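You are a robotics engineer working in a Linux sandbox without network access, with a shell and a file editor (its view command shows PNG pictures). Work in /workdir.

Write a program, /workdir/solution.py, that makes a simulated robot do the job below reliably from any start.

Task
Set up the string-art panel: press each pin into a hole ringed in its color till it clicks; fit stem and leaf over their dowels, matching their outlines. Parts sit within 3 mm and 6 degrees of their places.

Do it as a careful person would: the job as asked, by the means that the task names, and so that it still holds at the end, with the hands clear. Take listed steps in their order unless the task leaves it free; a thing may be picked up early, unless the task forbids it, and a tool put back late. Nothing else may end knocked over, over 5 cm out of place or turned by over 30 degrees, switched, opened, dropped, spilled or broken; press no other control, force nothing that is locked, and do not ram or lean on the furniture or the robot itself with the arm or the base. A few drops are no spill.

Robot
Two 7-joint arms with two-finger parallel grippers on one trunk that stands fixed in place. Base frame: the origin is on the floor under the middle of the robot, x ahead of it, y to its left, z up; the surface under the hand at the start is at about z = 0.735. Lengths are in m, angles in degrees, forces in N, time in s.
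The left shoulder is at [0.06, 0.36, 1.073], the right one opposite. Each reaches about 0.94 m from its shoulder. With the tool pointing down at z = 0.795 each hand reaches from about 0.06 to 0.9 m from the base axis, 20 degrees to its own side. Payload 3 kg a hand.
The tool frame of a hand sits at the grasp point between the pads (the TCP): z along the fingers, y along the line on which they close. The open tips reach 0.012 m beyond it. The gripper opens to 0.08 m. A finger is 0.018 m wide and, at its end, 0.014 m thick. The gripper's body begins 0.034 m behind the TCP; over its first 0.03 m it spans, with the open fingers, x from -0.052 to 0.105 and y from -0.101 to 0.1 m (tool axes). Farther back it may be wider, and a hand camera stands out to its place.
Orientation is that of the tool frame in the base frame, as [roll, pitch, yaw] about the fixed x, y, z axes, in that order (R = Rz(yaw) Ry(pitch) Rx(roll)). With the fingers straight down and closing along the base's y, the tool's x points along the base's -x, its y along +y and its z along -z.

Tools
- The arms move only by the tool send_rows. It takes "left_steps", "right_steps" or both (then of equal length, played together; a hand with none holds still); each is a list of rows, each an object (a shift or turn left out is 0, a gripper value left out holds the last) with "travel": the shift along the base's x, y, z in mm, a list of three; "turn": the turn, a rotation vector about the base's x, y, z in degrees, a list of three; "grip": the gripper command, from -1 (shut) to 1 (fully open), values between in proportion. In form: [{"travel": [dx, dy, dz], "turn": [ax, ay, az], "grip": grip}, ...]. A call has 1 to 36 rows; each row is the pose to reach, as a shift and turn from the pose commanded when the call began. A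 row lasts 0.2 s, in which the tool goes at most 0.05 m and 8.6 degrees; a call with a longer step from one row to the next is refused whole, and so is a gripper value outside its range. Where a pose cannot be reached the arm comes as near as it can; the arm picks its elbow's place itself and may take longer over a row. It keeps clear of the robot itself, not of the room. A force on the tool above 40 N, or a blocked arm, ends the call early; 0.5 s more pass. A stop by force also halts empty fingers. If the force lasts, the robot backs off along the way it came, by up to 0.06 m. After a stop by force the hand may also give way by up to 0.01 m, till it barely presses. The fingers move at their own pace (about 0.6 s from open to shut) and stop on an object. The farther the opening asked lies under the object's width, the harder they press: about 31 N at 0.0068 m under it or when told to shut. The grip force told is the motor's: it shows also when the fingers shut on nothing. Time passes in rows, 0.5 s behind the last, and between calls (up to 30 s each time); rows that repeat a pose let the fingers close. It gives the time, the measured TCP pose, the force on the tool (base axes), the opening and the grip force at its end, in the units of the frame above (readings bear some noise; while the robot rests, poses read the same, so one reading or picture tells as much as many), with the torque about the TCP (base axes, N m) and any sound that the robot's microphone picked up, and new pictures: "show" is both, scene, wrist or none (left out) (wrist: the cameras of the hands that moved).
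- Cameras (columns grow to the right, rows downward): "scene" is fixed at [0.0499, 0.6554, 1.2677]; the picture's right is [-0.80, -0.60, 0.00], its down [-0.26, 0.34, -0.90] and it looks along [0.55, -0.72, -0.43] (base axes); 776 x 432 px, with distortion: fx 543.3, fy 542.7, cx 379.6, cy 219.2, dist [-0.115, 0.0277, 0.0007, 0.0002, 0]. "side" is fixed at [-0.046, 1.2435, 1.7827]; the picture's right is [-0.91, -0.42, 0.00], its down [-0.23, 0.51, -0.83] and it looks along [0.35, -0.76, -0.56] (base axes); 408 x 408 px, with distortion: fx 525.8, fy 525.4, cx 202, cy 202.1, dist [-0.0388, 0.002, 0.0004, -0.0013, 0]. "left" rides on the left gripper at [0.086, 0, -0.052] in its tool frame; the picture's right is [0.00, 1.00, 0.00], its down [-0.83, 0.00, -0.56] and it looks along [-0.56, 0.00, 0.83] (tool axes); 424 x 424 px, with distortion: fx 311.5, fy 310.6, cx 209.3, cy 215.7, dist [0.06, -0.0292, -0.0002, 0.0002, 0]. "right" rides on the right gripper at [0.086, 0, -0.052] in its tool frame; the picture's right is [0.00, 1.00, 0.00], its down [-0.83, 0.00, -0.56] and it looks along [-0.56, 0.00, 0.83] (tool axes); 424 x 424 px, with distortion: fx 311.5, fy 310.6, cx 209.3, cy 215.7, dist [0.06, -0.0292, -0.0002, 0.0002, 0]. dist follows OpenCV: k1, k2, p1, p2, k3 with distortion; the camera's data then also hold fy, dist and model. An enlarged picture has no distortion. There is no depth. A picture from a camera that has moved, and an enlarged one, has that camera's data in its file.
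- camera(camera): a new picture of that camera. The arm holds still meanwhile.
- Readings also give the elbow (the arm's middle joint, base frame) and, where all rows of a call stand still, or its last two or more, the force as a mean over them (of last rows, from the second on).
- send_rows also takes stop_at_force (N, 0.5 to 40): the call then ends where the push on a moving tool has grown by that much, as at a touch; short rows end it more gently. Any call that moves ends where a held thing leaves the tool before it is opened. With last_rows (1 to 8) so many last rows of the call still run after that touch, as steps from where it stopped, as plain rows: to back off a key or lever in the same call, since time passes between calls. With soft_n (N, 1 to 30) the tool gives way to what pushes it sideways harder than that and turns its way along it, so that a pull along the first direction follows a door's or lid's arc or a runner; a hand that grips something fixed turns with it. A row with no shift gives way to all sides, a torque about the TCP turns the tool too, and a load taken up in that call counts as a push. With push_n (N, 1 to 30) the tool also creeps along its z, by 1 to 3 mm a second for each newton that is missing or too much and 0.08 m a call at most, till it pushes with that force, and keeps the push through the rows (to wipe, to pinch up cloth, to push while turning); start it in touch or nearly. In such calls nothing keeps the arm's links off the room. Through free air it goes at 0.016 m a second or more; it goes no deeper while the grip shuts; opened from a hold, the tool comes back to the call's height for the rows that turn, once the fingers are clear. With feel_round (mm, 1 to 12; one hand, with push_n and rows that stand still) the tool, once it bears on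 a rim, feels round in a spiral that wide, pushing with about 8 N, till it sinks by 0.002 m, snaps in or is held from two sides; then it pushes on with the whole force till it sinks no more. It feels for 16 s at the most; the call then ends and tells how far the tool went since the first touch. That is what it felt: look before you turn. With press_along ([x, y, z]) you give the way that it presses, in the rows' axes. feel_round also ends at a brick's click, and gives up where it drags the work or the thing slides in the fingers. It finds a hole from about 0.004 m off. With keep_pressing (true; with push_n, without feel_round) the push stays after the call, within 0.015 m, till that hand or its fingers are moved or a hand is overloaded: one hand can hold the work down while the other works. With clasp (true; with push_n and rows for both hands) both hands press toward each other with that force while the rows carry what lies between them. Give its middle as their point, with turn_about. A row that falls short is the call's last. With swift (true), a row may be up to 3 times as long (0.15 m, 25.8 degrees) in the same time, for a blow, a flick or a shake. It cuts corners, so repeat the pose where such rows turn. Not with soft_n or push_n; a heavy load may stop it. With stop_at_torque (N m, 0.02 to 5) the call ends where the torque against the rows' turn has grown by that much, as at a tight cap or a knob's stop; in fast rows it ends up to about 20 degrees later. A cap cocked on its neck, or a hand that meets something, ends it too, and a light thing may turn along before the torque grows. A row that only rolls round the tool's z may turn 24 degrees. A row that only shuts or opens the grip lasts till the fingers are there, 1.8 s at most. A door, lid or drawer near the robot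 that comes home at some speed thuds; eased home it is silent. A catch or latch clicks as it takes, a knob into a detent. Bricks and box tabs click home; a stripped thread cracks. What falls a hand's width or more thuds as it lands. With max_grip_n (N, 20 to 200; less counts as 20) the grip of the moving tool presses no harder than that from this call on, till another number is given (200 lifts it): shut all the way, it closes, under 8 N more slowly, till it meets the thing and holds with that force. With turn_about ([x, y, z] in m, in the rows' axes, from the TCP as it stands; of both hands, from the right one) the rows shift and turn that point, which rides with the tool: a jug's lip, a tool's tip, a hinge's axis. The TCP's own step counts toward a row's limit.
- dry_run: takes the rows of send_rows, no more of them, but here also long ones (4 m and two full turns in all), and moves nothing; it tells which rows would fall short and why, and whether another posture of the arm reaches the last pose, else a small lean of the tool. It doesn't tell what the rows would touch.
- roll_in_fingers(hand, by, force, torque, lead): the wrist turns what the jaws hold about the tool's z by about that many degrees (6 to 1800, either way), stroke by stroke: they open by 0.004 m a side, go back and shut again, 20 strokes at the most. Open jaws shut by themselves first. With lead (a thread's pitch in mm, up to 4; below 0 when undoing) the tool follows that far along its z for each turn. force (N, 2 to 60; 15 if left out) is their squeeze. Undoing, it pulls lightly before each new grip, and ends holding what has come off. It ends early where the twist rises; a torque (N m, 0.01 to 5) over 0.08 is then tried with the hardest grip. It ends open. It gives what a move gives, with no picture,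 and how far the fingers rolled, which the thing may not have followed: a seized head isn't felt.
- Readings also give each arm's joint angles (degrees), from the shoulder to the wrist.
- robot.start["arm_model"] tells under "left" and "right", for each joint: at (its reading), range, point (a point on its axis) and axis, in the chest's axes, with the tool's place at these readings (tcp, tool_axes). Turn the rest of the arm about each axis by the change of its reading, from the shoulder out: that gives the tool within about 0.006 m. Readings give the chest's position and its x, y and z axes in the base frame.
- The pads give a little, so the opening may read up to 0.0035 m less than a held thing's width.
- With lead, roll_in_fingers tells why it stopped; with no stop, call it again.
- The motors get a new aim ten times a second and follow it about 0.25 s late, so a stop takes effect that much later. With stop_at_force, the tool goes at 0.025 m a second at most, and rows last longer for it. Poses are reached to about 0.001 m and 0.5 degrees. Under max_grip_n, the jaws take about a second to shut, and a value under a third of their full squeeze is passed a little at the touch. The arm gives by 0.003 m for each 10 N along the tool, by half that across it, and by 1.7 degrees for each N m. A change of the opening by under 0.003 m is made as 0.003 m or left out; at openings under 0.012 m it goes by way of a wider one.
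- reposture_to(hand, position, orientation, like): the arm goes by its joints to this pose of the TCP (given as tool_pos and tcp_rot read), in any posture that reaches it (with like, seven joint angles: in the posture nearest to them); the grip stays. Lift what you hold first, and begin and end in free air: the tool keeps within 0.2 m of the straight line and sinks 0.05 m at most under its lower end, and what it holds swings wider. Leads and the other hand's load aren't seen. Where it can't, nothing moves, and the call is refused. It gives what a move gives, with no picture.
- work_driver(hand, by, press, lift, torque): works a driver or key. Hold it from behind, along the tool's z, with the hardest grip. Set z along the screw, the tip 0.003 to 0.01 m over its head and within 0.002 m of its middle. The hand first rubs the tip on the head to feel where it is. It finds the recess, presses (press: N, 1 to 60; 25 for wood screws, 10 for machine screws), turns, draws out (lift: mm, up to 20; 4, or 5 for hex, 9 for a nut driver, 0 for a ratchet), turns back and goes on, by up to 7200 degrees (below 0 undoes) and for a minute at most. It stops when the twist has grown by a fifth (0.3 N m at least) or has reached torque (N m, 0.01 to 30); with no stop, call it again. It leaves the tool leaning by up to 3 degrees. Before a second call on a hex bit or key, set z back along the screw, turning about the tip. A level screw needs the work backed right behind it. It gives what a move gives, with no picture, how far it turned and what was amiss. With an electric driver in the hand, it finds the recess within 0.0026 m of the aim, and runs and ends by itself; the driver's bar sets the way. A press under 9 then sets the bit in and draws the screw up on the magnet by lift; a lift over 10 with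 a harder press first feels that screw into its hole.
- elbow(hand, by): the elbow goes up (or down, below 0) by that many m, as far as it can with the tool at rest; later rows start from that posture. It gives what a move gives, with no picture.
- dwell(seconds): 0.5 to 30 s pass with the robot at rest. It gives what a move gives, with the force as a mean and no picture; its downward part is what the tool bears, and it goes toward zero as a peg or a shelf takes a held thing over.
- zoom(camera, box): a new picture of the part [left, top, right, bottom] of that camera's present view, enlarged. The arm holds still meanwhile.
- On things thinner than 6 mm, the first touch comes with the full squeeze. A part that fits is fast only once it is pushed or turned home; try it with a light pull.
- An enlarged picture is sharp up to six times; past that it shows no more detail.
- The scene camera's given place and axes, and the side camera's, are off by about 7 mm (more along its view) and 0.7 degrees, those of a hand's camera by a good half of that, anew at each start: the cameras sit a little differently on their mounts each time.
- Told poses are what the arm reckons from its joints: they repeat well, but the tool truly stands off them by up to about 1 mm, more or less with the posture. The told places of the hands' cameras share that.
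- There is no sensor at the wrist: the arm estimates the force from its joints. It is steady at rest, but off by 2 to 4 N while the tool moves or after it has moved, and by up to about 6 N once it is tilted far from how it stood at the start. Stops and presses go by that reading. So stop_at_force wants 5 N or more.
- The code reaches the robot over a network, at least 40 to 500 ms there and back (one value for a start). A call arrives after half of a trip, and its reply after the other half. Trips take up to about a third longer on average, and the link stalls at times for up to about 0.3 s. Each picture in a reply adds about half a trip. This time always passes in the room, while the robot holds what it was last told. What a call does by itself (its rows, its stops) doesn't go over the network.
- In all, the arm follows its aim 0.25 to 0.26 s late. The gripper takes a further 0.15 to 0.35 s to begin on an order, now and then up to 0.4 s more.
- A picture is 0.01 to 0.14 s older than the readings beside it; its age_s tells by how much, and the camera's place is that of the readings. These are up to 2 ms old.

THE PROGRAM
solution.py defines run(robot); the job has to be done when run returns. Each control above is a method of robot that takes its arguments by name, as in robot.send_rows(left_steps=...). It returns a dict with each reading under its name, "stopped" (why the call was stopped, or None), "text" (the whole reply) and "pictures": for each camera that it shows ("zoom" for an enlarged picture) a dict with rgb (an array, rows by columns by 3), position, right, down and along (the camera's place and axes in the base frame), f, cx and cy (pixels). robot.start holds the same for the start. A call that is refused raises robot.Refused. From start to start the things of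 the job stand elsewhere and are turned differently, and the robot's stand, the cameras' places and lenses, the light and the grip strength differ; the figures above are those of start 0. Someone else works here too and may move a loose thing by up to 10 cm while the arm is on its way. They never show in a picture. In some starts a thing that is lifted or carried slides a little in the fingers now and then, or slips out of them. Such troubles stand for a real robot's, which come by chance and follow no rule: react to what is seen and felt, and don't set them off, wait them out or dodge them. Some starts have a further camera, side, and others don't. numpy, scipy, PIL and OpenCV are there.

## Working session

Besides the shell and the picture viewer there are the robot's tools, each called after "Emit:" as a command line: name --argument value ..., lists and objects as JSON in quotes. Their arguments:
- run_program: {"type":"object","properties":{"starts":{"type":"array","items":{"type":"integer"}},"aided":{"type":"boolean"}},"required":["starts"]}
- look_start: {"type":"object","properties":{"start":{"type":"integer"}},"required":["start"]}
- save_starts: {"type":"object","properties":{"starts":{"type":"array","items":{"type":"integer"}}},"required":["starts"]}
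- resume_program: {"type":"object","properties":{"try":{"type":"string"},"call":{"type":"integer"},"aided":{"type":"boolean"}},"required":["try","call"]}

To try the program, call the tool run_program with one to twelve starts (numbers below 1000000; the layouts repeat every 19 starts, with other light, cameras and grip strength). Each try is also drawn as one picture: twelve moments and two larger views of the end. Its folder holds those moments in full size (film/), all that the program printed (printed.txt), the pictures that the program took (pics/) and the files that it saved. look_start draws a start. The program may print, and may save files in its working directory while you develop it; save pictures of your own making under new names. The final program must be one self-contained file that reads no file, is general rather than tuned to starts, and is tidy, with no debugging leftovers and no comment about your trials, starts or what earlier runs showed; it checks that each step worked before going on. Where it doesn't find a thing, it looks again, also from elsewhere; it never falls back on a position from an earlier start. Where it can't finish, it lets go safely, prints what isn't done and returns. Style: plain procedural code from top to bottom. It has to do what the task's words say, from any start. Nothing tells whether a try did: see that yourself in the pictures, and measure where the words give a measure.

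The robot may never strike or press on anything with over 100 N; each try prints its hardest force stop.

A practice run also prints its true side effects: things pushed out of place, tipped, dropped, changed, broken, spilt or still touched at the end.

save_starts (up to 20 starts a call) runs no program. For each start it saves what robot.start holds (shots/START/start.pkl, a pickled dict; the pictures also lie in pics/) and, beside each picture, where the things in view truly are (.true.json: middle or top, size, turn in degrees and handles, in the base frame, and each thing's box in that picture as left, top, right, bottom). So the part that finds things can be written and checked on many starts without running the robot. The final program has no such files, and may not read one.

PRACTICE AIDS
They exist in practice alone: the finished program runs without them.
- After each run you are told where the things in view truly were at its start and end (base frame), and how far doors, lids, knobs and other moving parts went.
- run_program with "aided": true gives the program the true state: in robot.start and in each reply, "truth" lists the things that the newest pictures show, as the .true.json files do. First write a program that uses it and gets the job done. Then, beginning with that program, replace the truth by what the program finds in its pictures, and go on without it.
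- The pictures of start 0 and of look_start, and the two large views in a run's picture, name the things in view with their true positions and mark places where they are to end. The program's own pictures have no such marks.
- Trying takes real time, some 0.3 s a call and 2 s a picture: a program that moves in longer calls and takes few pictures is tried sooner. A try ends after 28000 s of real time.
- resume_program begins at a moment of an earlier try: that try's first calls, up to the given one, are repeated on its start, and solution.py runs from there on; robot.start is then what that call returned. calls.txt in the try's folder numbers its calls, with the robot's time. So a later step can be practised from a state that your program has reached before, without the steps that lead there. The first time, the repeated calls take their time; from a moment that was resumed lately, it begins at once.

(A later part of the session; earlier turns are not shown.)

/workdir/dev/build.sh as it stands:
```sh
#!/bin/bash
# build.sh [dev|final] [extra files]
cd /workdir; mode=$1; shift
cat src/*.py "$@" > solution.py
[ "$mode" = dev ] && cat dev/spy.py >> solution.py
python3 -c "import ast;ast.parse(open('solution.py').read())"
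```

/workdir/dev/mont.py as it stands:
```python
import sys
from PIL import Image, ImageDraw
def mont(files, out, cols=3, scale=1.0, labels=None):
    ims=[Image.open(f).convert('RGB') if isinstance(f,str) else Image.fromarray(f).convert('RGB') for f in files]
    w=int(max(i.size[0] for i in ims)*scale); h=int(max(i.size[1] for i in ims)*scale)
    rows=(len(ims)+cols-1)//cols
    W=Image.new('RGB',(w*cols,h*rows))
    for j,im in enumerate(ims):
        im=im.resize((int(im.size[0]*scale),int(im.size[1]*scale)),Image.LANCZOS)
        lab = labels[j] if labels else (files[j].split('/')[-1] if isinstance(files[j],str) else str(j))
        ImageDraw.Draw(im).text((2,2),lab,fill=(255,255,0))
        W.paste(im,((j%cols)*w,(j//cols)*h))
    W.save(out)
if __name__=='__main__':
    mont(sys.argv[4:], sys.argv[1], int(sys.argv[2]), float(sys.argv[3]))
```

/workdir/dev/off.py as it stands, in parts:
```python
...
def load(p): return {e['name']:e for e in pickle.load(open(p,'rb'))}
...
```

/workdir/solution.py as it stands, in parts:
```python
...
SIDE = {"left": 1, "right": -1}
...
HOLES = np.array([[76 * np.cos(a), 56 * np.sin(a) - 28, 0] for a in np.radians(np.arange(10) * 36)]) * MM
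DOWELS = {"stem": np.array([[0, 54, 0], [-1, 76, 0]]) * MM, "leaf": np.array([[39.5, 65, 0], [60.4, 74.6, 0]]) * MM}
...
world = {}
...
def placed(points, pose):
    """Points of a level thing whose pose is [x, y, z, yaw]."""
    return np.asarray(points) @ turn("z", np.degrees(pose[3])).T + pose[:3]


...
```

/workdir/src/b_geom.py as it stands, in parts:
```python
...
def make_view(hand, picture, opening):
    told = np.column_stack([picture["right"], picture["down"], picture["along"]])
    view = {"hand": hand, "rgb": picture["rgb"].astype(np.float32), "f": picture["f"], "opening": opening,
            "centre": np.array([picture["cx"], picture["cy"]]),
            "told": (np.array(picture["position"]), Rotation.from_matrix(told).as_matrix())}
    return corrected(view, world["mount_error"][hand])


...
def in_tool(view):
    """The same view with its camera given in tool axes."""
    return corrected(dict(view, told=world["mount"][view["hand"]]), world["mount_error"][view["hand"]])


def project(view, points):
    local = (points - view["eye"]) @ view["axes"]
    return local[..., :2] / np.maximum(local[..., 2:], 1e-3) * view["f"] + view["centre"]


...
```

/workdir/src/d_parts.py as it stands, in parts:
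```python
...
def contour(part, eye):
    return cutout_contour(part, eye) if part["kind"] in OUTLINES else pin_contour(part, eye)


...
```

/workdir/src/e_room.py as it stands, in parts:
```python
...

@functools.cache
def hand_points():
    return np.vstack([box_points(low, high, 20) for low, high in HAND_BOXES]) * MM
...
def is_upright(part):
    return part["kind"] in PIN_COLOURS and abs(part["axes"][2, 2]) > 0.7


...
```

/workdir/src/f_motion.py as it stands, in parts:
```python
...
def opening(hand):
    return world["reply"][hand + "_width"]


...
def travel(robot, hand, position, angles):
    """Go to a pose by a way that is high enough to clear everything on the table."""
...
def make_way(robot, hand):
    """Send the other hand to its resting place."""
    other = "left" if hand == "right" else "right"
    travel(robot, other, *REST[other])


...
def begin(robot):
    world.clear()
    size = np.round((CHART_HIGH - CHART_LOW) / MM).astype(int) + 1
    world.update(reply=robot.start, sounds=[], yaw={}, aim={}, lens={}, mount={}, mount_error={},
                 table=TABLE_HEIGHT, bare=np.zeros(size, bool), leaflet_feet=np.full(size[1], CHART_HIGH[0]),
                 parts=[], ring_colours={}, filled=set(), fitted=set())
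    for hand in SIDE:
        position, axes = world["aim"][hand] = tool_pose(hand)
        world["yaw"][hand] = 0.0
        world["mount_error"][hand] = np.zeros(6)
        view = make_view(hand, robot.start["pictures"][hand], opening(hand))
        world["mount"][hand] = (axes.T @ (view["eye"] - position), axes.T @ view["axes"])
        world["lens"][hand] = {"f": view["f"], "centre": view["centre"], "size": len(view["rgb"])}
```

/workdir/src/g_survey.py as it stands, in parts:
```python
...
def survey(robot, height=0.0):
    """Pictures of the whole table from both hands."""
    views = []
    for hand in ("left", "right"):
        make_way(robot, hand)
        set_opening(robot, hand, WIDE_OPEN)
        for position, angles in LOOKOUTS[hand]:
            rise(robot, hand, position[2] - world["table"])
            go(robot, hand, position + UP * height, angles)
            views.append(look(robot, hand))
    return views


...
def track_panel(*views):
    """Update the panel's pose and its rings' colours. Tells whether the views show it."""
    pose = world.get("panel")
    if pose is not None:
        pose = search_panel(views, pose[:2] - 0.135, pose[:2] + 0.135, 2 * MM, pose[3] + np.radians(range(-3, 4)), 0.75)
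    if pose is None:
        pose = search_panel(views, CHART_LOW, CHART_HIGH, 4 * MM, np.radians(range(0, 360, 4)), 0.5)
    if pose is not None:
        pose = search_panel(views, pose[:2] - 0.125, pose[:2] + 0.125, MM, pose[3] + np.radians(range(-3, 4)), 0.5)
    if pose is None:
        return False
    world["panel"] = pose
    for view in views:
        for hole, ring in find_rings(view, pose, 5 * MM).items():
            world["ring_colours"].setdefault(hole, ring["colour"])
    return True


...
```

Emit:
run_program --starts '[13,5]' --aided true

```text
start 13: the program crashed; ended at 1 s after 1 calls; force stops 0; side effects: none; picture: runs/008_start13/film.png
truly, at the start (base frame, m): string-art panel middle [0.568, -0.14, 0.749], turned -90.0 degrees; stem cutout middle [0.442, -0.308, 0.741], turned 95.0 degrees; leaf cutout middle [0.506, -0.422, 0.741], turned -131.0 degrees; string pin middle [0.399, -0.12, 0.741], turned -67.0 degrees; string pin middle [0.561, -0.336, 0.741], turned 90.0 degrees; string pin middle [0.421, -0.04, 0.741], turned -113.0 degrees; string pin middle [0.68, 0.099, 0.741], turned 170.0 degrees; string pin middle [0.383, 0.068, 0.741], turned -79.0 degrees; string pin middle [0.618, -0.296, 0.741], turned -33.0 degrees; string pin middle [0.684, -0.008, 0.741], turned 53.0 degrees; string pin middle [0.422, -0.177, 0.741], turned -110.0 degrees; string pin middle [0.373, -0.02, 0.741], turned -139.0 degrees; string pin middle [0.387, 0.023, 0.741], turned -158.0 degrees; pumpkin plaque middle [0.654, 0.151, 0.743], turned -10.0 degrees; floss pack middle [0.553, 0.152, 0.743], turned 7.0 degrees; leaflet middle [0.866, -0.149, 0.868], turned -84.0 degrees
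truly, at the end (base frame, m): string-art panel middle [0.568, -0.14, 0.749], turned -90.0 degrees; stem cutout middle [0.442, -0.308, 0.741], turned 95.0 degrees; leaf cutout middle [0.506, -0.422, 0.741], turned -131.0 degrees; string pin middle [0.399, -0.12, 0.741], turned -67.0 degrees; string pin middle [0.561, -0.336, 0.741], turned 90.0 degrees; string pin middle [0.421, -0.04, 0.741], turned -113.0 degrees; string pin middle [0.68, 0.099, 0.741], turned 170.0 degrees; string pin middle [0.383, 0.068, 0.741], turned -79.0 degrees; string pin middle [0.618, -0.296, 0.741], turned -33.0 degrees; string pin middle [0.684, -0.008, 0.741], turned 53.0 degrees; string pin middle [0.422, -0.177, 0.741], turned -110.0 degrees; string pin middle [0.373, -0.02, 0.741], turned -139.0 degrees; string pin middle [0.387, 0.023, 0.741], turned -158.0 degrees; pumpkin plaque middle [0.654, 0.151, 0.743], turned -10.0 degrees; floss pack middle [0.553, 0.152, 0.743], turned 7.0 degrees; leaflet middle [0.866, -0.149, 0.868], turned -84.0 degrees
Traceback (most recent call last):
  File "solution.py", line 1306, in run
    try: dev_run(Spy(robot))
         ~~~~~~~^^^^^^^^^^^^
  File "solution.py", line 1266, in run
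    get_ready(robot)
    ~~~~~~~~~^^^^^^^
  File "solution.py", line 923, in get_ready
    rise(robot, hand, 0.305)
    ~~~~^^^^^^^^^^^^^^^^^^^^
  File "solution.py", line 775, in rise
    go(robot, hand, np.append(position[:2], world["table"] + height), **options)
    ~~^^^^^^^^^^^^^^^^^^^^^^^^^^^^^^^^^^^^^^^^^^^^^^^^^^^^^^^^^^^^^^^^^^^^^^^^^^
  File "solution.py", line 761, in go
    stopped = move(robot, hand, position, angles, **options)
  File "solution.py", line 751, in move
    stopped = send(robot, hand, rows + rows[-1:], **options)["stopped"]
              ~~~~^^^^^^^^^^^^^^^^^^^^^^^^^^^^^^^^^^^^^^^^^^
  File "solution.py", line 704, in send
    world["reply"] = robot.send_rows(**{hand + "_steps": rows}, **options)
                     ~~~~~~~~~~~~~~~^^^^^^^^^^^^^^^^^^^^^^^^^^^^^^^^^^^^^^
  File "solution.py", line 1287, in call
    note(s.n,r['clock'],who,h[0].upper(),len(kw[h+'_steps']),r[h+'_tool_pos'],hand_angles(turn('xyz',r[h+'_tcp_rot']),0).round(1).tolist(),'F',r[h+'_wrist_force'],'w',r[h+'_width'],r[h+'_gripper_force'],'q',[round(q) for q in r[h+'_joint angles']],extra or '')
    ~~~~^^^^^^^^^^^^^^^^^^^^^^^^^^^^^^^^^^^^^^^^^^^^^^^^^^^^^^^^^^^^^^^^^^^^^^^^^^^^^^^^^^^^^^^^^^^^^^^^^^^^^^^^^^^^^^^^^^^^^^^^^^^^^^^^^^^^^^^^^^^^^^^^^^^^^^^^^^^^^^^^^^^^^^^^^^^^^^^^^^^^^^^^^^^^^^^^^^^^^^^^^^^^^^^^^^^^^^^^^^^^^^^^^^^^^^^^^^^^^^^^^^^^^^^^^^^^
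  File "solution.py", line 1276, in note
    with open('notes.txt','a') as f: print(*a, file=f)
                                     ~~~~~^^^^^^^^^^^^
TypeError: print() got an unexpected keyword argument 'file'

During handling of the above exception, another exception occurred:

Traceback (most recent call last):
  File "solution.py", line 1308, in run
    pickle.dump(DEVLOG,open('log.pkl','wb')); note('real time',time.time()-t)
                                              ~~~~^^^^^^^^^^^^^^^^^^^^^^^^^^^
  File "solution.py", line 1276, in note
    with open('notes.txt','a') as f: print(*a, file=f)
                                     ~~~~~^^^^^^^^^^^^
TypeError: print() got an unexpected keyword argument 'file'

start 5: the program crashed; ended at 1 s after 1 calls; force stops 0; side effects: none; picture: runs/008_start5/film.png
truly, at the start (base frame, m): string-art panel middle [0.574, -0.131, 0.749], turned -90.0 degrees; stem cutout middle [0.637, -0.318, 0.741], turned -97.0 degrees; leaf cutout middle [0.418, -0.291, 0.741], turned 66.0 degrees; string pin middle [0.497, -0.282, 0.741], turned -146.0 degrees; string pin middle [0.407, 0.069, 0.741], turned 167.0 degrees; string pin middle [0.429, -0.088, 0.741], turned -106.0 degrees; string pin middle [0.381, 0.015, 0.741], turned -135.0 degrees; string pin middle [0.494, 0.006, 0.741], turned -75.0 degrees; string pin middle [0.441, -0.148, 0.741], turned 134.0 degrees; string pin middle [0.403, -0.153, 0.741], turned -138.0 degrees; string pin middle [0.429, -0.031, 0.741], turned 160.0 degrees; string pin middle [0.697, 0.1, 0.741], turned -63.0 degrees; string pin middle [0.719, -0.043, 0.741], turned 169.0 degrees; pin holder middle [0.548, 0.09, 0.745], turned -90.0 degrees; nail tin middle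 [0.458, 0.2, 0.743], turned -6.0 degrees; floss pack middle [0.553, 0.202, 0.743], turned 7.0 degrees
truly, at the end (base frame, m): string-art panel middle [0.574, -0.131, 0.749], turned -90.0 degrees; stem cutout middle [0.637, -0.318, 0.741], turned -97.0 degrees; leaf cutout middle [0.418, -0.291, 0.741], turned 66.0 degrees; string pin middle [0.497, -0.282, 0.741], turned -146.0 degrees; string pin middle [0.407, 0.069, 0.741], turned 167.0 degrees; string pin middle [0.429, -0.088, 0.741], turned -106.0 degrees; string pin middle [0.381, 0.015, 0.741], turned -135.0 degrees; string pin middle [0.494, 0.006, 0.741], turned -75.0 degrees; string pin middle [0.441, -0.148, 0.741], turned 134.0 degrees; string pin middle [0.403, -0.153, 0.741], turned -138.0 degrees; string pin middle [0.429, -0.031, 0.741], turned 160.0 degrees; string pin middle [0.697, 0.1, 0.741], turned -63.0 degrees; string pin middle [0.719, -0.043, 0.741], turned 169.0 degrees; pin holder middle [0.548, 0.09, 0.745], turned -90.0 degrees; nail tin middle [0.458, 0.2, 0.743], turned -6.0 degrees; floss pack middle [0.553, 0.202, 0.743], turned 7.0 degrees
Traceback (most recent call last):
  File "solution.py", line 1306, in run
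    try: dev_run(Spy(robot))
         ~~~~~~~^^^^^^^^^^^^
  File "solution.py", line 1266, in run
    get_ready(robot)
    ~~~~~~~~~^^^^^^^
  File "solution.py", line 923, in get_ready
    rise(robot, hand, 0.305)
    ~~~~^^^^^^^^^^^^^^^^^^^^
  File "solution.py", line 775, in rise
    go(robot, hand, np.append(position[:2], world["table"] + height), **options)
    ~~^^^^^^^^^^^^^^^^^^^^^^^^^^^^^^^^^^^^^^^^^^^^^^^^^^^^^^^^^^^^^^^^^^^^^^^^^^
  File "solution.py", line 761, in go
    stopped = move(robot, hand, position, angles, **options)
  File "solution.py", line 751, in move
    stopped = send(robot, hand, rows + rows[-1:], **options)["stopped"]
              ~~~~^^^^^^^^^^^^^^^^^^^^^^^^^^^^^^^^^^^^^^^^^^
  File "solution.py", line 704, in send
    world["reply"] = robot.send_rows(**{hand + "_steps": rows}, **options)
                     ~~~~~~~~~~~~~~~^^^^^^^^^^^^^^^^^^^^^^^^^^^^^^^^^^^^^^
  File "solution.py", line 1287, in call
    note(s.n,r['clock'],who,h[0].upper(),len(kw[h+'_steps']),r[h+'_tool_pos'],hand_angles(turn('xyz',r[h+'_tcp_rot']),0).round(1).tolist(),'F',r[h+'_wrist_force'],'w',r[h+'_width'],r[h+'_gripper_force'],'q',[round(q) for q in r[h+'_joint angles']],extra or '')
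    ~~~~^^^^^^^^^^^^^^^^^^^^^^^^^^^^^^^^^^^^^^^^^^^^^^^^^^^^^^^^^^^^^^^^^^^^^^^^^^^^^^^^^^^^^^^^^^^^^^^^^^^^^^^^^^^^^^^^^^^^^^^^^^^^^^^^^^^^^^^^^^^^^^^^^^^^^^^^^^^^^^^^^^^^^^^^^^^^^^^^^^^^^^^^^^^^^^^^^^^^^^^^^^^^^^^^^^^^^^^^^^^^^^^^^^^^^^^^^^^^^^^^^^^^^^^^^^^^
  File "solution.py", line 1276, in note
    with open('notes.txt','a') as f: print(*a, file=f)
                                     ~~~~~^^^^^^^^^^^^
TypeError: print() got an unexpected keyword argument 'file'

During handling of the above exception, another exception occurred:

Traceback (most recent call last):
  File "solution.py", line 1308, in run
    pickle.dump(DEVLOG,open('log.pkl','wb')); note('real time',time.time()-t)
                                              ~~~~^^^^^^^^^^^^^^^^^^^^^^^^^^^
  File "solution.py", line 1276, in note
    with open('notes.txt','a') as f: print(*a, file=f)
                                     ~~~~~^^^^^^^^^^^^
TypeError: print() got an unexpected keyword argument 'file'
```

```bash
cd /workdir; sed -i "s/as f: print(\*a, file=f)/as f: _print(*a, file=f)/" dev/spy.py; dev/build.sh dev
```

```text
(no output)
```

Emit:
run_program --starts '[13]' --aided true

```text
start 13: the program crashed; ended at 2 s after 2 calls; force stops 0; side effects: none; picture: runs/009_start13/film.png
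truly, at the start (base frame, m): string-art panel middle [0.568, -0.14, 0.749], turned -90.0 degrees; stem cutout middle [0.442, -0.308, 0.741], turned 95.0 degrees; leaf cutout middle [0.506, -0.422, 0.741], turned -131.0 degrees; string pin middle [0.399, -0.12, 0.741], turned -67.0 degrees; string pin middle [0.561, -0.336, 0.741], turned 90.0 degrees; string pin middle [0.421, -0.04, 0.741], turned -113.0 degrees; string pin middle [0.68, 0.099, 0.741], turned 170.0 degrees; string pin middle [0.383, 0.068, 0.741], turned -79.0 degrees; string pin middle [0.618, -0.296, 0.741], turned -33.0 degrees; string pin middle [0.684, -0.008, 0.741], turned 53.0 degrees; string pin middle [0.422, -0.177, 0.741], turned -110.0 degrees; string pin middle [0.373, -0.02, 0.741], turned -139.0 degrees; string pin middle [0.387, 0.023, 0.741], turned -158.0 degrees; pumpkin plaque middle [0.654, 0.151, 0.743], turned -10.0 degrees; floss pack middle [0.553, 0.152, 0.743], turned 7.0 degrees; leaflet middle [0.866, -0.149, 0.868], turned -84.0 degrees
truly, at the end (base frame, m): string-art panel middle [0.568, -0.14, 0.749], turned -90.0 degrees; stem cutout middle [0.442, -0.308, 0.741], turned 95.0 degrees; leaf cutout middle [0.506, -0.422, 0.741], turned -131.0 degrees; string pin middle [0.399, -0.12, 0.741], turned -67.0 degrees; string pin middle [0.561, -0.336, 0.741], turned 90.0 degrees; string pin middle [0.421, -0.04, 0.741], turned -113.0 degrees; string pin middle [0.68, 0.099, 0.741], turned 170.0 degrees; string pin middle [0.383, 0.068, 0.741], turned -79.0 degrees; string pin middle [0.618, -0.296, 0.741], turned -33.0 degrees; string pin middle [0.684, -0.008, 0.741], turned 53.0 degrees; string pin middle [0.422, -0.177, 0.741], turned -110.0 degrees; string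 pin middle [0.373, -0.02, 0.741], turned -139.0 degrees; string pin middle [0.387, 0.023, 0.741], turned -158.0 degrees; pumpkin plaque middle [0.654, 0.151, 0.743], turned -10.0 degrees; floss pack middle [0.553, 0.152, 0.743], turned 7.0 degrees; pin holder middle [0.548, 0.04, 0.745], turned -90.0 degrees
Traceback (most recent call last):
  File "solution.py", line 1306, in run
    try: dev_run(Spy(robot))
         ~~~~~~~^^^^^^^^^^^^
  File "solution.py", line 1266, in run
    get_ready(robot)
    ~~~~~~~~~^^^^^^^
  File "solution.py", line 925, in get_ready
    views = survey(robot, height)
  File "solution.py", line 854, in survey
    make_way(robot, hand)
    ~~~~~~~~^^^^^^^^^^^^^
  File "solution.py", line 798, in make_way
    travel(robot, other, *REST[other])
    ~~~~~~^^^^^^^^^^^^^^^^^^^^^^^^^^^^
  File "solution.py", line 786, in travel
    if all(headroom(begin_at + (end_at - begin_at) * share, first + (angles - first) * share) > 0.015
       ~~~^^^^^^^^^^^^^^^^^^^^^^^^^^^^^^^^^^^^^^^^^^^^^^^^^^^^^^^^^^^^^^^^^^^^^^^^^^^^^^^^^^^^^^^^^^^
  File "solution.py", line 786, in <genexpr>
    if all(headroom(begin_at + (end_at - begin_at) * share, first + (angles - first) * share) > 0.015
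           ~~~~~~~~^^^^^^^^^^^^^^^^^^^^^^^^^^^^^^^^^^^^^^^^^^^^^^^^^^^^^^^^^^^^^^^^^^^^^^^^^^
  File "solution.py", line 549, in headroom
    tops = np.maximum(tops, POST_HEIGHT * (post_distance(points) < 22 * MM))
                                           ~~~~~~~~~~~~~^^^^^^^^
  File "solution.py", line 555, in post_distance
    posts = list(placed(np.vstack([HOLES[sorted(world["filled"])], *DOWELS.values()]), world["panel"]))
                                                                                       ~~~~~^^^^^^^^^
KeyError: 'panel'
```

```bash
cd /workdir; python3 - <<'EOF'
p='src/e_room.py'; s=open(p).read()
a=s.index('    posts = list(placed('); b=s.index('@functools.cache\ndef hand_points')
s=s[:a]+'''    posts = [part["at"] for part in world["parts"] if is_upright(part) and part["belief"] > 0.6 and part is not but]
    if world["panel"] is not None:
        posts += list(placed(np.vstack([HOLES[sorted(world["filled"])], *DOWELS.values()]), world["panel"]))
    return np.linalg.norm(points[..., None, :2] - np.reshape(posts, (-1, 3))[:, :2], axis=-1).min(-1, initial=1)


'''+s[b:]
open(p,'w').write(s)
p='src/f_motion.py'; s=open(p).read()
s=s.replace("parts=[], ring_colours","panel=None, parts=[], ring_colours")
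open(p,'w').write(s)
p='src/g_survey.py'; s=open(p).read()
s=s.replace('world.get("panel")','world["panel"]')
s=s.replace('''    for hand in ("left", "right"):
        make_way(robot, hand)
''','''    for hand, other in (("right", "left"), ("left", "right")):
        travel(robot, other, [0.45, 0.45 * SIDE[other], 1.04], [0, 0, 0])
''')
open(p,'w').write(s)
EOF
dev/build.sh dev; python3 -m pyflakes solution.py 2>&1 | head
```

```text
python3.13: No module named pyflakes
```

Emit:
run_program --starts '[13]' --aided true

```text
start 13: the program ran to its end; ended at 1030 s after 673 calls; force stops 0; side effects: none; picture: runs/010_start13/film.png
truly, at the start (base frame, m): string-art panel middle [0.568, -0.14, 0.749], turned -90.0 degrees; stem cutout middle [0.442, -0.308, 0.741], turned 95.0 degrees; leaf cutout middle [0.506, -0.422, 0.741], turned -131.0 degrees; string pin middle [0.399, -0.12, 0.741], turned -67.0 degrees; string pin middle [0.561, -0.336, 0.741], turned 90.0 degrees; string pin middle [0.421, -0.04, 0.741], turned -113.0 degrees; string pin middle [0.68, 0.099, 0.741], turned 170.0 degrees; string pin middle [0.383, 0.068, 0.741], turned -79.0 degrees; string pin middle [0.618, -0.296, 0.741], turned -33.0 degrees; string pin middle [0.684, -0.008, 0.741], turned 53.0 degrees; string pin middle [0.422, -0.177, 0.741], turned -110.0 degrees; string pin middle [0.373, -0.02, 0.741], turned -139.0 degrees; string pin middle [0.387, 0.023, 0.741], turned -158.0 degrees; pumpkin plaque middle [0.654, 0.151, 0.743], turned -10.0 degrees; floss pack middle [0.553, 0.152, 0.743], turned 7.0 degrees; leaflet middle [0.866, -0.149, 0.868], turned -84.0 degrees
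truly, at the end (base frame, m): string-art panel middle [0.559, -0.142, 0.749], turned -89.0 degrees; stem cutout middle [0.626, -0.141, 0.759], turned -89.0 degrees; leaf cutout middle [0.629, -0.192, 0.759], turned 115.0 degrees; string pin middle [0.497, -0.082, 0.758], turned 40.0 degrees; string pin middle [0.499, -0.205, 0.758], turned 62.0 degrees; string pin middle [0.478, -0.167, 0.758], turned -78.0 degrees; string pin middle [0.477, -0.12, 0.758], turned -6.0 degrees; string pin middle [0.585, -0.166, 0.758], turned 40.0 degrees; string pin middle [0.565, -0.204, 0.762], turned 39.0 degrees; string pin middle [0.563, -0.081, 0.758], turned 60.0 degrees; string pin middle [0.53, -0.067, 0.758], turned -118.0 degrees; string pin middle [0.532, -0.219, 0.758], turned -118.0 degrees; string pin middle [0.584, -0.119, 0.762], turned 62.0 degrees; kit box left side middle [0.455, 0.393, 0.736], turned to -0.0 degrees (shut 90.0, open 0.0); kit box middle [0.558, 0.393, 0.736], turned 0.0 degrees; kit box left front ear middle [0.455, 0.291, 0.736], turned to -0.0 degrees (shut 90.0, open 0.0)
truly, parts that move: kit box left side turns from 90 (shut) to 0 (open) degrees: -0 at the start, -0 to -0 on the way, -0 at the end; kit box left front ear turns from 90 (shut) to 0 (open) degrees: -0 at the start, -0 to -0 on the way, -0 at the end; kit box right front ear turns from 90 (shut) to 0 (open) degrees: -0 at the start, -0 to -0 on the way, -0 at the end; kit box back wall turns from 90 (shut) to 0 (open) degrees: -0 at the start, -0 to -0 on the way, -0 at the end; kit box inner wall turns from 90 (shut) to 0 (open) degrees: -0 at the start, -0 to -0 on the way, -0 at the end
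not in
not in
Setback: the right hand fell short (stopped in row 17 (right hand): the arm was blocked (forearm on something outside); the commanded pose is now the measured one)
Setback: the right hand fell short (stopped in row 8 (right hand): the arm was blocked (forearm on something outside); the commanded pose is now the measured one)
Setback: the right hand fell short (stopped in row 8 (right hand): the arm was blocked; the commanded pose is now the measured one)
not in
Setback: no white part lies near [ 0.21 -0.21]
Setback: no white part lies near [ 0.21 -0.43]
Setback: no white part lies near [ 0.21 -0.31]
Setback: no white part lies near [0.56 0.16]
Setback: no white part lies near [ 0.34 -0.32]
Setback: no orange part lies near [0.58 0.15]
not on
not on
Not done: []
```

```bash
cd /workdir; tail -1 runs/010_start13/notes.txt; grep -n -B7 -A3 'Setback: the right hand fell' runs/010_start13/notes.txt | sed 's/place_all\///; s/handle\///' | cut -c1-230; sed -n '1,50p' runs/010_start13/notes.txt | grep ' R ' | cut -c1-190 | head -20
```

```text
real time 785.6470878124237
172-   fit white [431.4, -174.3, 742.4] ax [-0.941, -0.298, -0.159] d [0.2, 0.0, -0.1] m 0.90
173-148 218.0 pick R 3 [0.4313, -0.1737, 0.7482] [17.5, -0.1, -0.0] F [-1.6, -0.7, 0.3] w 0.026 0.1 q [18, 24, 5, 149, -18, 7, 23] 
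174-149 219.4 pick/set_opening R 2 [0.4314, -0.1738, 0.7482] [17.5, -0.1, -0.0] F [-1.5, -0.8, 0.2] w 0.0128 26.5 q [18, 24, 5, 149, -18, 7, 23] 
175-150 221.4 pick/rise R 7 [0.4312, -0.1733, 0.8253] [17.5, -0.1, -0.0] F [-1.7, -0.7, 0.7] w 0.0128 27.1 q [10, 9, 15, 153, -8, 18, 15] 
176-151 in_hand/look zoom right [119, 248, 291, 420]
177-   fit white [-1.0, -0.1, 6.1] ax [0.982, 0.002, 0.188] d [-1.2, -0.1, 0.3] m 0.77
178-152 226.3 regrasp/travel R 21 [0.5055, -0.0806, 0.9012] [71.8, -61.9, 0.2] F [-1.2, 0.4, -1.2] w 0.0128 27.3 q [-45, 52, 52, 143, -63, -26, -19] {'stopped': 'stopped in row 17 (right hand): the arm was blocked (forearm on some
179:!!! Setback: the right hand fell short (stopped in row 17 (right hand): the arm was blocked (forearm on something outside); the commanded pose is now the measured one)
180-153 229.9 recover/put_down/travel R 15 [0.4092, -0.1809, 0.8249] [71.8, 45.2, 0.1] F [-0.1, 0.3, 1.5] w 0.0128 26.6 q [-14, 35, 52, 128, -47, 83, 1] {'hardest press of base, trunk or arm so far': '52 N', 'stops so far': 1}
181-154 231.1 recover/put_down/travel R 3 [0.409, -0.1816, 0.7823] [71.8, 45.1, 0.1] F [-0.8, 0.8, 2.6] w 0.0128 26.4 q [-11, 42, 48, 126, -51, 81, 4] {'hardest press of base, trunk or arm so far': '52 N', 'stops so far': 1}
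182-155 233.2 recover/put_down R 3 [0.4092, -0.1816, 0.7521] [71.7, 45.1, 0.1] F [-1.1, 1.1, 1.8] w 0.0128 27.2 q [-9, 46, 44, 125, -54, 80, 6] {'hardest press of base, trunk or arm so far': '52 N', 'stops so far': 1}
--
193-   fit orange [415.7, -31.3, 742.3] ax [0.487, -0.858, -0.164] d [-0.2, 0.6, -0.2] m 0.84
194-164 248.0 pick R 3 [0.4159, -0.0312, 0.7479] [119.5, 0.0, -0.0] F [-1.8, 0.4, 0.2] w 0.0268 0.0 q [-18, 50, 52, 131, -73, 39, -29] {'hardest press of base, trunk or arm so far': '52 N', 'stops so far': 1}
195-165 249.4 pick/set_opening R 2 [0.4159, -0.0312, 0.7479] [119.6, 0.0, -0.0] F [-1.9, 0.4, 0.2] w 0.0128 27.2 q [-18, 50, 52, 131, -73, 39, -29] {'hardest press of base, trunk or arm so far': '52 N', 'stops so far': 1}
196-166 251.4 pick/rise R 7 [0.4154, -0.0317, 0.8246] [119.5, 0.0, -0.0] F [-0.7, -0.2, 0.2] w 0.0128 26.5 q [-27, 42, 65, 135, -62, 43, -35] {'hardest press of base, trunk or arm so far': '52 N', 'stops so far': 1}
197-167 in_hand/look zoom right [119, 249, 291, 421]
198-   fit orange [-1.0, -0.1, 5.4] ax [0.985, 0.003, 0.174] d [-1.1, -0.1, -0.2] m 0.74
199-168 254.6 regrasp/travel R 16 [0.4673, -0.0402, 0.8685] [107.4, -35.3, 0.2] F [-1.3, 0.3, -0.2] w 0.0128 27.3 q [-48, 58, 71, 137, -43, 27, -56] {'stopped': 'stopped in row 8 (right hand): the arm was blocked (forearm on somet
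200:!!! Setback: the right hand fell short (stopped in row 8 (right hand): the arm was blocked (forearm on something outside); the commanded pose is now the measured one)
201-169 257.6 recover/put_down/travel R 12 [0.4094, -0.1807, 0.8245] [107.2, 45.1, -0.1] F [-0.9, -0.2, 2.2] w 0.0128 26.8 q [-11, 26, 52, 140, -66, 73, -15] {'hardest press of base, trunk or arm so far': '52 N', 'stops so far': 2
202-170 258.8 recover/put_down/travel R 3 [0.4086, -0.1812, 0.7816] [107.2, 45.0, -0.1] F [0.0, 0.6, 1.9] w 0.0128 27.2 q [-7, 34, 46, 138, -71, 73, -10] {'hardest press of base, trunk or arm so far': '52 N', 'stops so far': 2}
203-171 261.0 recover/put_down R 3 [0.4084, -0.1793, 0.7535] [107.3, 44.7, -0.1] F [-1.1, 0.9, 1.2] w 0.0128 26.7 q [-5, 39, 44, 136, -75, 73, -7] {'stopped': "stopped in row 3 (right hand): the force on the tool changed by as muc
--
241-201 316.2 regrasp L 2 [0.537, 0.013, 0.9265] [-89.9, -89.9, 0.1] F [0.8, -0.9, -4.2] w 0.024 0.0 q [-29, 40, 50, 126, 90, 58, -158] {'hardest press of base, trunk or arm so far': '52 N', 'stops so far': 2}
242-202 regrasp/in_hand/look zoom right [128, 270, 282, 424]
243-   fit orange [-0.5, -0.1, 5.8] ax [-1.0, 0.005, 0.006] d [-0.2, -0.0, 0.1] m 0.86
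244-203 317.9 regrasp L 4 [0.5369, -0.0214, 0.9264] [-89.9, -90.0, -0.0] F [2.2, -1.7, -4.2] w 0.024 0.0 q [-25, 42, 50, 123, 92, 55, -159] {'hardest press of base, trunk or arm so far': '52 N', 'stops so far': 2}
245-204 319.3 regrasp/set_opening L 2 [0.5368, -0.0213, 0.9265] [-89.9, -89.9, 0.1] F [1.9, -1.7, -4.1] w 0.0052 26.8 q [-25, 42, 50, 123, 92, 55, -159] {'hardest press of base, trunk or arm so far': '52 N', 'stops so far': 2}
246-205 320.5 regrasp/set_opening R 2 [0.537, -0.0509, 0.9305] [90.0, -4.7, -0.1] F [-1.5, 0.4, 1.4] w 0.024 0.0 q [-27, 27, 61, 123, -28, 44, -39] {'hardest press of base, trunk or arm so far': '52 N', 'stops so far': 2}
247-206 323.3 regrasp R 13 [0.5361, -0.0518, 0.928] [90.3, -47.3, -0.0] F [-1.9, 1.2, -0.7] w 0.024 0.1 q [-52, 53, 74, 136, -14, 15, -68] {'stopped': 'stopped in row 8 (right hand): the arm was blocked; the commanded pose is now 
248:!!! Setback: the right hand fell short (stopped in row 8 (right hand): the arm was blocked; the commanded pose is now the measured one)
249-207 324.3 recover/set_opening R 2 [0.5361, -0.0519, 0.928] [90.3, -47.2, -0.0] F [-2.0, 1.3, -0.9] w 0.024 0.0 q [-52, 53, 74, 136, -14, 15, -68] {'hardest press of base, trunk or arm so far': '52 N', 'stops so far': 3}
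250-208 328.1 recover L 16 [0.479, 0.4192, 0.9505] [-89.9, -89.9, 0.1] F [2.4, 0.1, -5.2] w 0.0052 27.5 q [-64, 28, 30, 128, 52, 97, -150] {'hardest press of base, trunk or arm so far': '52 N', 'stops so far': 3}
251-209 332.5 recover/put_down/make_way/travel R 19 [0.4498, -0.4699, 1.0004] [-0.1, -0.1, 0.1] F [0.2, 1.0, 1.2] w 0.024 0.0 q [-144, 30, 128, 149, -30, 54, 7] {'hardest press of base, trunk or arm so far': '52 N', 'stops so far'
2 2.2 get_ready/rise R 3 [0.6163, -0.2673, 1.0403] [0.0, 0.0, -0.0] F [-0.7, 0.8, -0.2] w 0.08 0.1 q [6, 4, 4, 118, 0, 58, 10] 
4 6.6 get_ready/survey/set_opening R 2 [0.6164, -0.2672, 1.04] [0.0, 0.0, -0.0] F [-1.4, 0.2, -0.7] w 0.08 0.1 q [6, 4, 4, 118, 0, 58, 10] 
5 8.6 get_ready/survey R 7 [0.46, -0.3296, 1.0303] [0.0, 34.0, -0.1] F [-0.3, 1.1, -1.2] w 0.08 0.2 q [2, -1, 1, 124, 2, 91, 3] 
7 11.0 get_ready/survey R 8 [0.6603, -0.3296, 1.0298] [0.0, 15.2, 0.1] F [-1.1, -0.1, 1.4] w 0.08 0.2 q [2, 20, 0, 95, 0, 80, 3] 
9 13.2 get_ready/survey R 7 [0.6599, -0.1549, 1.0301] [0.0, 15.2, 0.1] F [-0.8, 0.2, 1.3] w 0.08 0.0 q [13, 26, 6, 86, 2, 82, 18] 
11 15.5 get_ready/survey R 8 [0.4595, -0.1547, 1.0306] [-0.1, 33.9, 0.2] F [-1.1, 1.4, 1.7] w 0.08 0.0 q [13, 5, 9, 117, 11, 90, 19] 
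13 18.5 get_ready/survey/travel R 11 [0.4497, -0.4505, 1.0406] [0.3, -0.2, 0.0] F [-1.4, -0.2, 0.6] w 0.08 0.0 q [-3, -24, -10, 148, -5, 56, -10] 
23 32.8 get_ready/calibrate/make_way/travel R 3 [0.4496, -0.4697, 1.0001] [0.3, -0.1, -0.0] F [-0.8, 0.5, 1.0] w 0.08 0.0 q [-4, -20, -12, 151, -5, 49, -12] 
33 51.9 get_ready/calibrate/travel R 13 [0.5672, -0.1393, 0.9265] [-0.1, 20.1, -0.1] F [-0.9, 0.2, -0.2] w 0.08 0.0 q [14, 21, 8, 110, 5, 68, 19] 
35 54.6 get_ready/calibrate/travel R 10 [0.5358, -0.1023, 0.8997] [-50.0, 0.0, -0.0] F [-0.6, 0.0, 1.4] w 0.08 0.1 q [26, 14, 2, 129, -1, 38, 79] 
37 57.0 get_ready/calibrate/travel R 8 [0.5466, -0.14, 0.8584] [-0.1, 0.2, -0.0] F [0.5, -0.6, 0.5] w 0.08 0.0 q [17, 18, 7, 131, -4, 32, 27] 
39 60.2 get_ready/calibrate/travel R 12 [0.5599, -0.1621, 0.9054] [70.1, 10.1, -0.1] F [0.5, 0.8, 0.3] w 0.08 0.1 q [9, 16, 15, 124, -15, 49, -36] 
41 72.4 place_all/handle/inspect/hover/travel R 7 [0.6039, -0.2981, 0.8988] [40.0, 23.8, -0.2] F [-0.3, 1.0, 1.8] w 0.08 0.0 q [5, 24, 6, 110, -15, 68, -21] 
43 74.7 place_all/handle/pick/set_opening R 2 [0.6039, -0.2978, 0.8989] [40.1, 23.8, -0.1] F [-0.4, 1.0, 1.6] w 0.0256 0.0 q [5, 24, 6, 110, -15, 68, -22] 
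44 76.3 place_all/handle/pick/travel R 5 [0.5533, -0.3416, 0.8252] [37.8, -0.2, 0.0] F [-0.8, 1.3, 0.6] w 0.0256 0.0 q [-6, 18, 7, 138, -5, 24, -32] 
45 77.5 place_all/handle/pick/travel R 3 [0.553, -0.3419, 0.7789] [37.8, -0.2, 0.0] F [-1.2, -0.6, 0.7] w 0.0256 0.0 q [-4, 25, 5, 137, -7, 18, -31] 
47 79.9 place_all/handle/pick R 3 [0.5536, -0.3418, 0.7485] [37.8, -0.2, 0.0] F [-1.2, 0.0, -0.2] w 0.0256 0.0 q [-4, 30, 4, 135, -8, 15, -30] 
48 81.3 place_all/handle/pick/set_opening R 2 [0.5536, -0.3418, 0.7484] [37.8, -0.2, 0.0] F [-1.1, 0.1, -0.2] w 0.0128 27.2 q [-4, 30, 4, 135, -8, 15, -30] 
```

View /workdir/runs/010_start13/film.png

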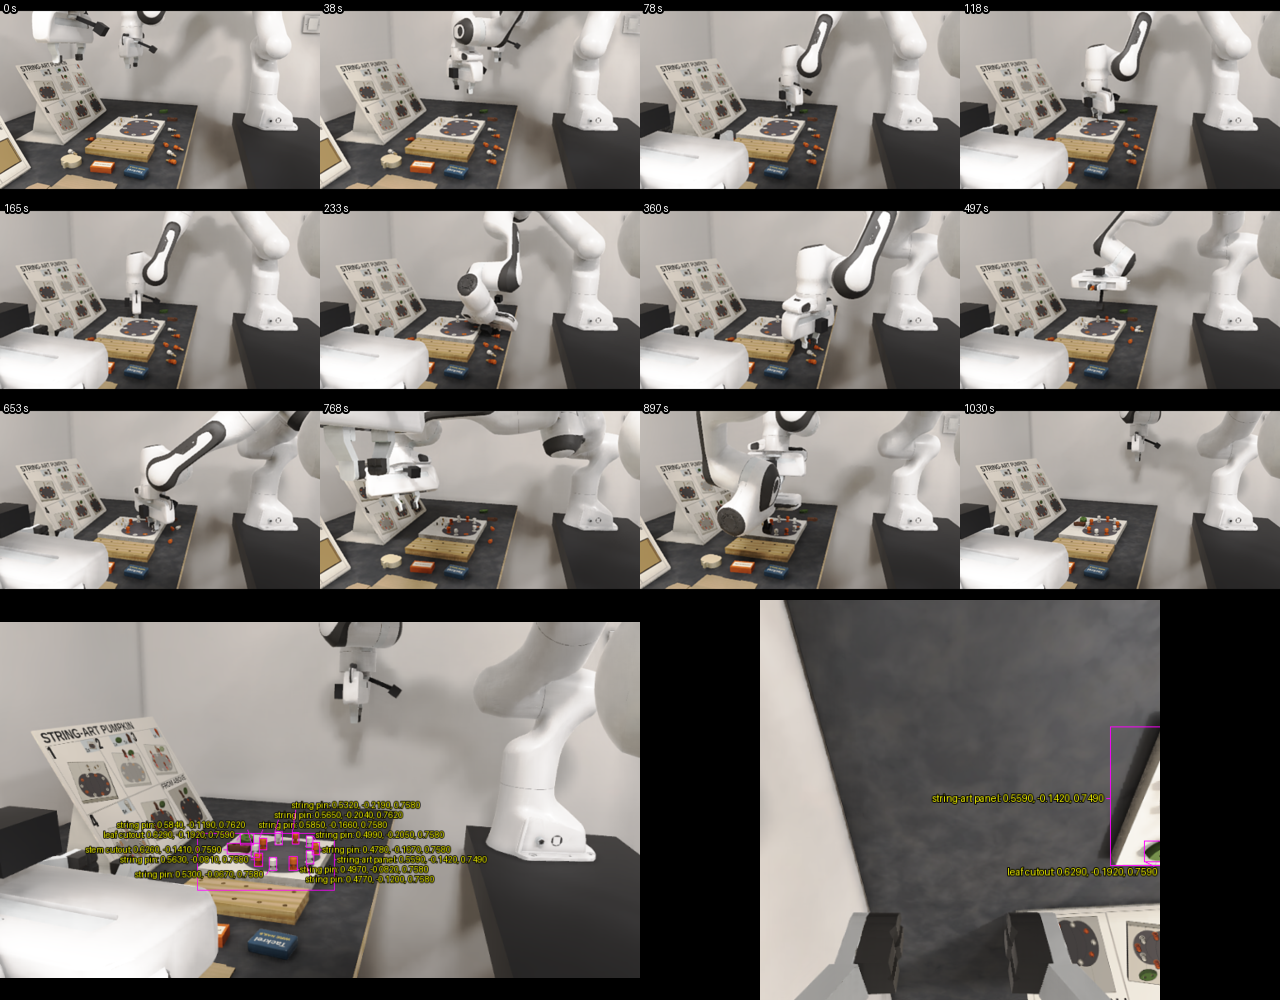

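```bash
cd /workdir; cat > dev/n.sh <<'EOF'
#!/bin/bash
# n.sh run from to : compact notes between line numbers
sed -n "$2,$3p" /workdir/runs/$1/notes.txt | sed "s/place_all\///; s/handle\///; s/'hardest press of base, trunk or arm so far': '[0-9]* N',\? \?//; s/'stops so far': [0-9]*//; s/ q \[[-0-9, ]*\]//; s/{}//; s/stopped in row/row/; s/the force on the tool changed by as much as you asked to stop at/force/" | cut -c1-${4:-170}
EOF
chmod +x dev/n.sh; grep -n '!!!' runs/010_start13/notes.txt | cut -c1-60; dev/n.sh 010_start13 68 112; grep -c snap runs/010_start13/notes.txt; grep -o "'heard': '[a-z ,]*'" runs/010_start13/notes.txt | sort | uniq -c
```

```text
84:!!! not in
97:!!! not in
179:!!! Setback: the right hand fell short (stopped in row 1
200:!!! Setback: the right hand fell short (stopped in row 8
248:!!! Setback: the right hand fell short (stopped in row 8
488:!!! not in
514:!!! Setback: no white part lies near [ 0.21 -0.21]
520:!!! Setback: no white part lies near [ 0.21 -0.43]
525:!!! Setback: no white part lies near [ 0.21 -0.31]
530:!!! Setback: no white part lies near [0.56 0.16]
538:!!! Setback: no white part lies near [ 0.34 -0.32]
613:!!! Setback: no orange part lies near [0.58 0.15]
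780:!!! not on
792:!!! not on
816:!!! Not done: []
64 110.7 insert_pin/travel R 7 [0.573, -0.2013, 0.8256] [49.9, -0.2, -0.3] F [-0.3, 0.3, 1.5] w 0.0128 26.7 
65 111.7 insert_pin/travel R 2 [0.573, -0.2011, 0.8041] [49.9, -0.1, -0.3] F [-0.8, -0.9, 1.0] w 0.0128 26.9 
66 insert_pin/in_hand/look zoom right [128, 258, 282, 412]
   fit white [-1.3, -0.1, 5.5] ax [-0.028, 0.001, 1.0] d [-1.4, 0.1, 1.6] m 0.59
   fit white [-4.3, -0.1, 7.9] ax [-0.021, 0.005, 1.0] d [-4.3, 0.0, 0.0] m 0.66
67 insert_pin/look zoom right [157, 210, 251, 304]
68 113.1 insert_pin R 2 [0.5699, -0.2048, 0.7896] [49.9, 1.2, 0.4] F [-0.4, 0.1, 1.3] w 0.0128 27.2 
69 114.5 insert_pin/press_home R 4 [0.5698, -0.2045, 0.7844] [49.9, 1.2, 0.3] F [-0.7, -0.1, 1.6] w 0.0128 27.0 
70 116.5 insert_pin/press_home R 7 [0.5715, -0.2031, 0.7813] [49.9, 0.9, 0.5] F [-2.3, 2.4, 15.4] w 0.0132 26.9 
71 117.5 insert_pin/press_home R 2 [0.5716, -0.2031, 0.7799] [49.9, 0.9, 0.6] F [-2.2, 2.7, 16.2] w 0.0128 26.9 
72 118.5 insert_pin/press_home R 2 [0.5722, -0.2026, 0.7789] [49.9, 0.9, 0.6] F [-2.4, 2.8, 17.0] w 0.0132 27.1 
73 119.5 insert_pin/press_home R 2 [0.5721, -0.2025, 0.7789] [49.8, 0.8, 0.7] F [-3.2, 1.8, 23.1] w 0.0132 27.3 
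74 120.6 insert_pin/press_home R 2 [0.5722, -0.2025, 0.7789] [49.8, 0.8, 0.7] F [-5.1, 1.2, 28.3] w 0.0132 26.4 
75 121.6 insert_pin/press_home R 2 [0.5723, -0.2024, 0.7789] [49.8, 0.9, 0.7] F [-6.7, 0.7, 32.7] w 0.0132 26.7 
76 122.6 insert_pin/press_home R 2 [0.5724, -0.2023, 0.7789] [49.8, 0.9, 0.8] F [-8.2, 0.2, 37.4] w 0.0132 26.9 
77 124.4 insert_pin/press_home R 6 [0.5697, -0.2042, 0.7792] [49.9, 1.2, 0.3] F [-1.5, 1.2, 0.9] w 0.0132 27.2 
!!! not in
78 125.6 insert_pin/over_the_panel/hover/travel/rise R 3 [0.5694, -0.2042, 0.825] [49.8, 1.2, 0.3] F [-0.9, -0.1, 0.2] w 0.0132 27.3 
79 127.6 insert_pin/over_the_panel/hover/travel R 7 [0.5966, -0.0907, 0.9603] [59.9, 24.0, -0.1] F [-0.8, 0.9, 1.1] w 0.0132 27.0 
80 insert_pin/over_the_panel/look zoom right [0, 0, 424, 424]
81 129.7 insert_pin/travel R 6 [0.5908, -0.1198, 0.8255] [49.9, 0.9, 0.3] F [-0.9, 1.0, 0.2] w 0.0132 26.9 
82 130.7 insert_pin/travel R 2 [0.5911, -0.1196, 0.8077] [49.9, 1.0, 0.3] F [-1.1, -0.6, 0.1] w 0.0132 26.8 
83 insert_pin/in_hand/look zoom right [132, 260, 278, 406]
   fit white [-4.2, -0.1, 8.9] ax [-0.031, 0.004, 1.0] d [0.1, 0.0, 1.0] m 0.32
   fit white [-4.1, -0.1, 9.5] ax [-0.061, 0.004, 0.998] d [0.2, 0.0, -2.4] m 0.35
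   fit white [-2.8, -0.1, 1.2] ax [0.093, 0.007, 0.996] d [1.5, 0.0, -2.7] m 0.69
84 insert_pin/look zoom right [162, 215, 252, 305]
85 132.1 insert_pin R 2 [0.5908, -0.1191, 0.7829] [49.8, -5.3, 0.6] F [-0.2, 0.0, 0.6] w 0.0132 27.0 
86 133.5 insert_pin/press_home R 4 [0.5912, -0.1193, 0.779] [49.8, -5.2, 0.6] F [-1.9, -0.2, 4.7] w 0.0132 27.4 
!!! not in
87 134.8 insert_pin/over_the_panel/hover/travel/rise R 3 [0.5916, -0.119, 0.8252] [49.8, -5.2, 0.6] F [-1.3, -0.2, 0.2] w 0.0132 27.3 
88 136.6 insert_pin/over_the_panel/hover/travel R 6 [0.5965, -0.09, 0.961] [60.0, 23.9, -0.2] F [0.6, 1.5, 1.4] w 0.0132 27.4 
89 insert_pin/over_the_panel/look zoom right [0, 0, 424, 424]
90 139.1 insert_pin/travel R 8 [0.505, -0.2039, 0.8256] [50.1, -5.1, 0.6] F [-0.7, 1.0, 0.5] w 0.0128 26.5 
91 140.1 insert_pin/travel R 2 [0.505, -0.2037, 0.8008] [50.1, -5.1, 0.6] F [-1.8, 1.8, 0.6] w 0.0128 26.6 
92 insert_pin/in_hand/look zoom right [127, 268, 283, 424]
   fit white [-0.9, -0.1, -0.1] ax [0.068, 0.005, 0.998] d [1.9, 0.0, -1.3] m 0.66
93 insert_pin/look zoom right [158, 213, 254, 309]
94 141.5 insert_pin R 2 [0.5062, -0.2021, 0.7812] [50.2, -4.0, 0.4] F [-0.4, 1.0, 0.6] w 0.0128 27.0 
95 142.9 insert_pin/press_home R 4 [0.5067, -0.2018, 0.7768] [50.2, -4.0, 0.5] F [-1.2, 0.7, 2.6] w 0.0128 27.0 
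96 144.9 insert_pin/press_home R 7 [0.5068, -0.2017, 0.7717] [50.2, -4.0, 0.5] F [-5.3, -0.4, 15.3] w 0.0128 27.4 
97 145.9 insert_pin/press_home R 2 [0.5067, -0.2017, 0.7712] [50.2, -4.1, 0.6] F [-4.2, -0.1, 18.1] w 0.0128 26.8 
98 146.9 insert_pin/press_home R 2 [0.5069, -0.202, 0.768] [50.2, -4.0, 0.5] F [-4.2, 0.1, 16.0] w 0.0128 26.9 {'heard': 'snap'}
99 147.9 insert_pin/press_home R 2 [0.507, -0.2017, 0.7672] [50.2, -3.9, 0.5] F [-5.4, -0.5, 19.9] w 0.0128 27.3 
100 149.2 insert_pin/press_home R 3 [0.5059, -0.2018, 0.7672] [50.2, -3.9, 0.4] F [-0.7, 1.1, 1.3] w 0.0132 27.1 
8
      8 'heard': 'snap'
```

```bash
cd /workdir/dev; cat >> off.py <<'EOF'
def runlog(r): return pickle.load(open(f'/workdir/runs/{r}/log.pkl','rb'))
def restore(e):
    world.clear(); world.update(pickle.loads(e['world'])); return make_view(e['hand'],e['pic'],opening(e['hand']))
def overlay(v,parts,k=1):
    im=cv2.resize(v['rgb'].astype(np.uint8),None,fx=k,fy=k,interpolation=cv2.INTER_CUBIC)
    for p,c in zip(parts,[(0,255,0),(255,0,255),(0,255,255)]*50):
        for u in project(v,contour(p,v['eye'])[0]): cv2.circle(im,tuple(np.round((u+.5)*k-.5).astype(int).tolist()),0 if k<2 else 1,c,-1)
    return im
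EOF
cat > show.py <<'EOF'
# show.py run pattern|n,n,n [cols scale max]
from off import *
L=runlog(sys.argv[1]); pat=sys.argv[2]
E=[e for e in L if (str(e['n']) in pat.split(',') if pat[0].isdigit() else pat in e['who'])]
cols,scale,mx=(int(sys.argv[3]),float(sys.argv[4]),int(sys.argv[5])) if len(sys.argv)>3 else (4,1,8)
ims=[]
for e in E[:mx]:
    v=restore(e); f=e.get('fits',[])
    if f and np.linalg.norm(f[0][2]['at'])<0.2: v=in_tool(v)
    ims.append(overlay(v,[x[2] for x in sorted(f,key=lambda x:-x[2]['match'])[:1]]))
mont(ims,'/tmp/a.png',cols,scale,[str(e['n']) for e in E])
EOF
python3 show.py 010_start13 insert_pin/in_hand
```

```text
(no output)
```

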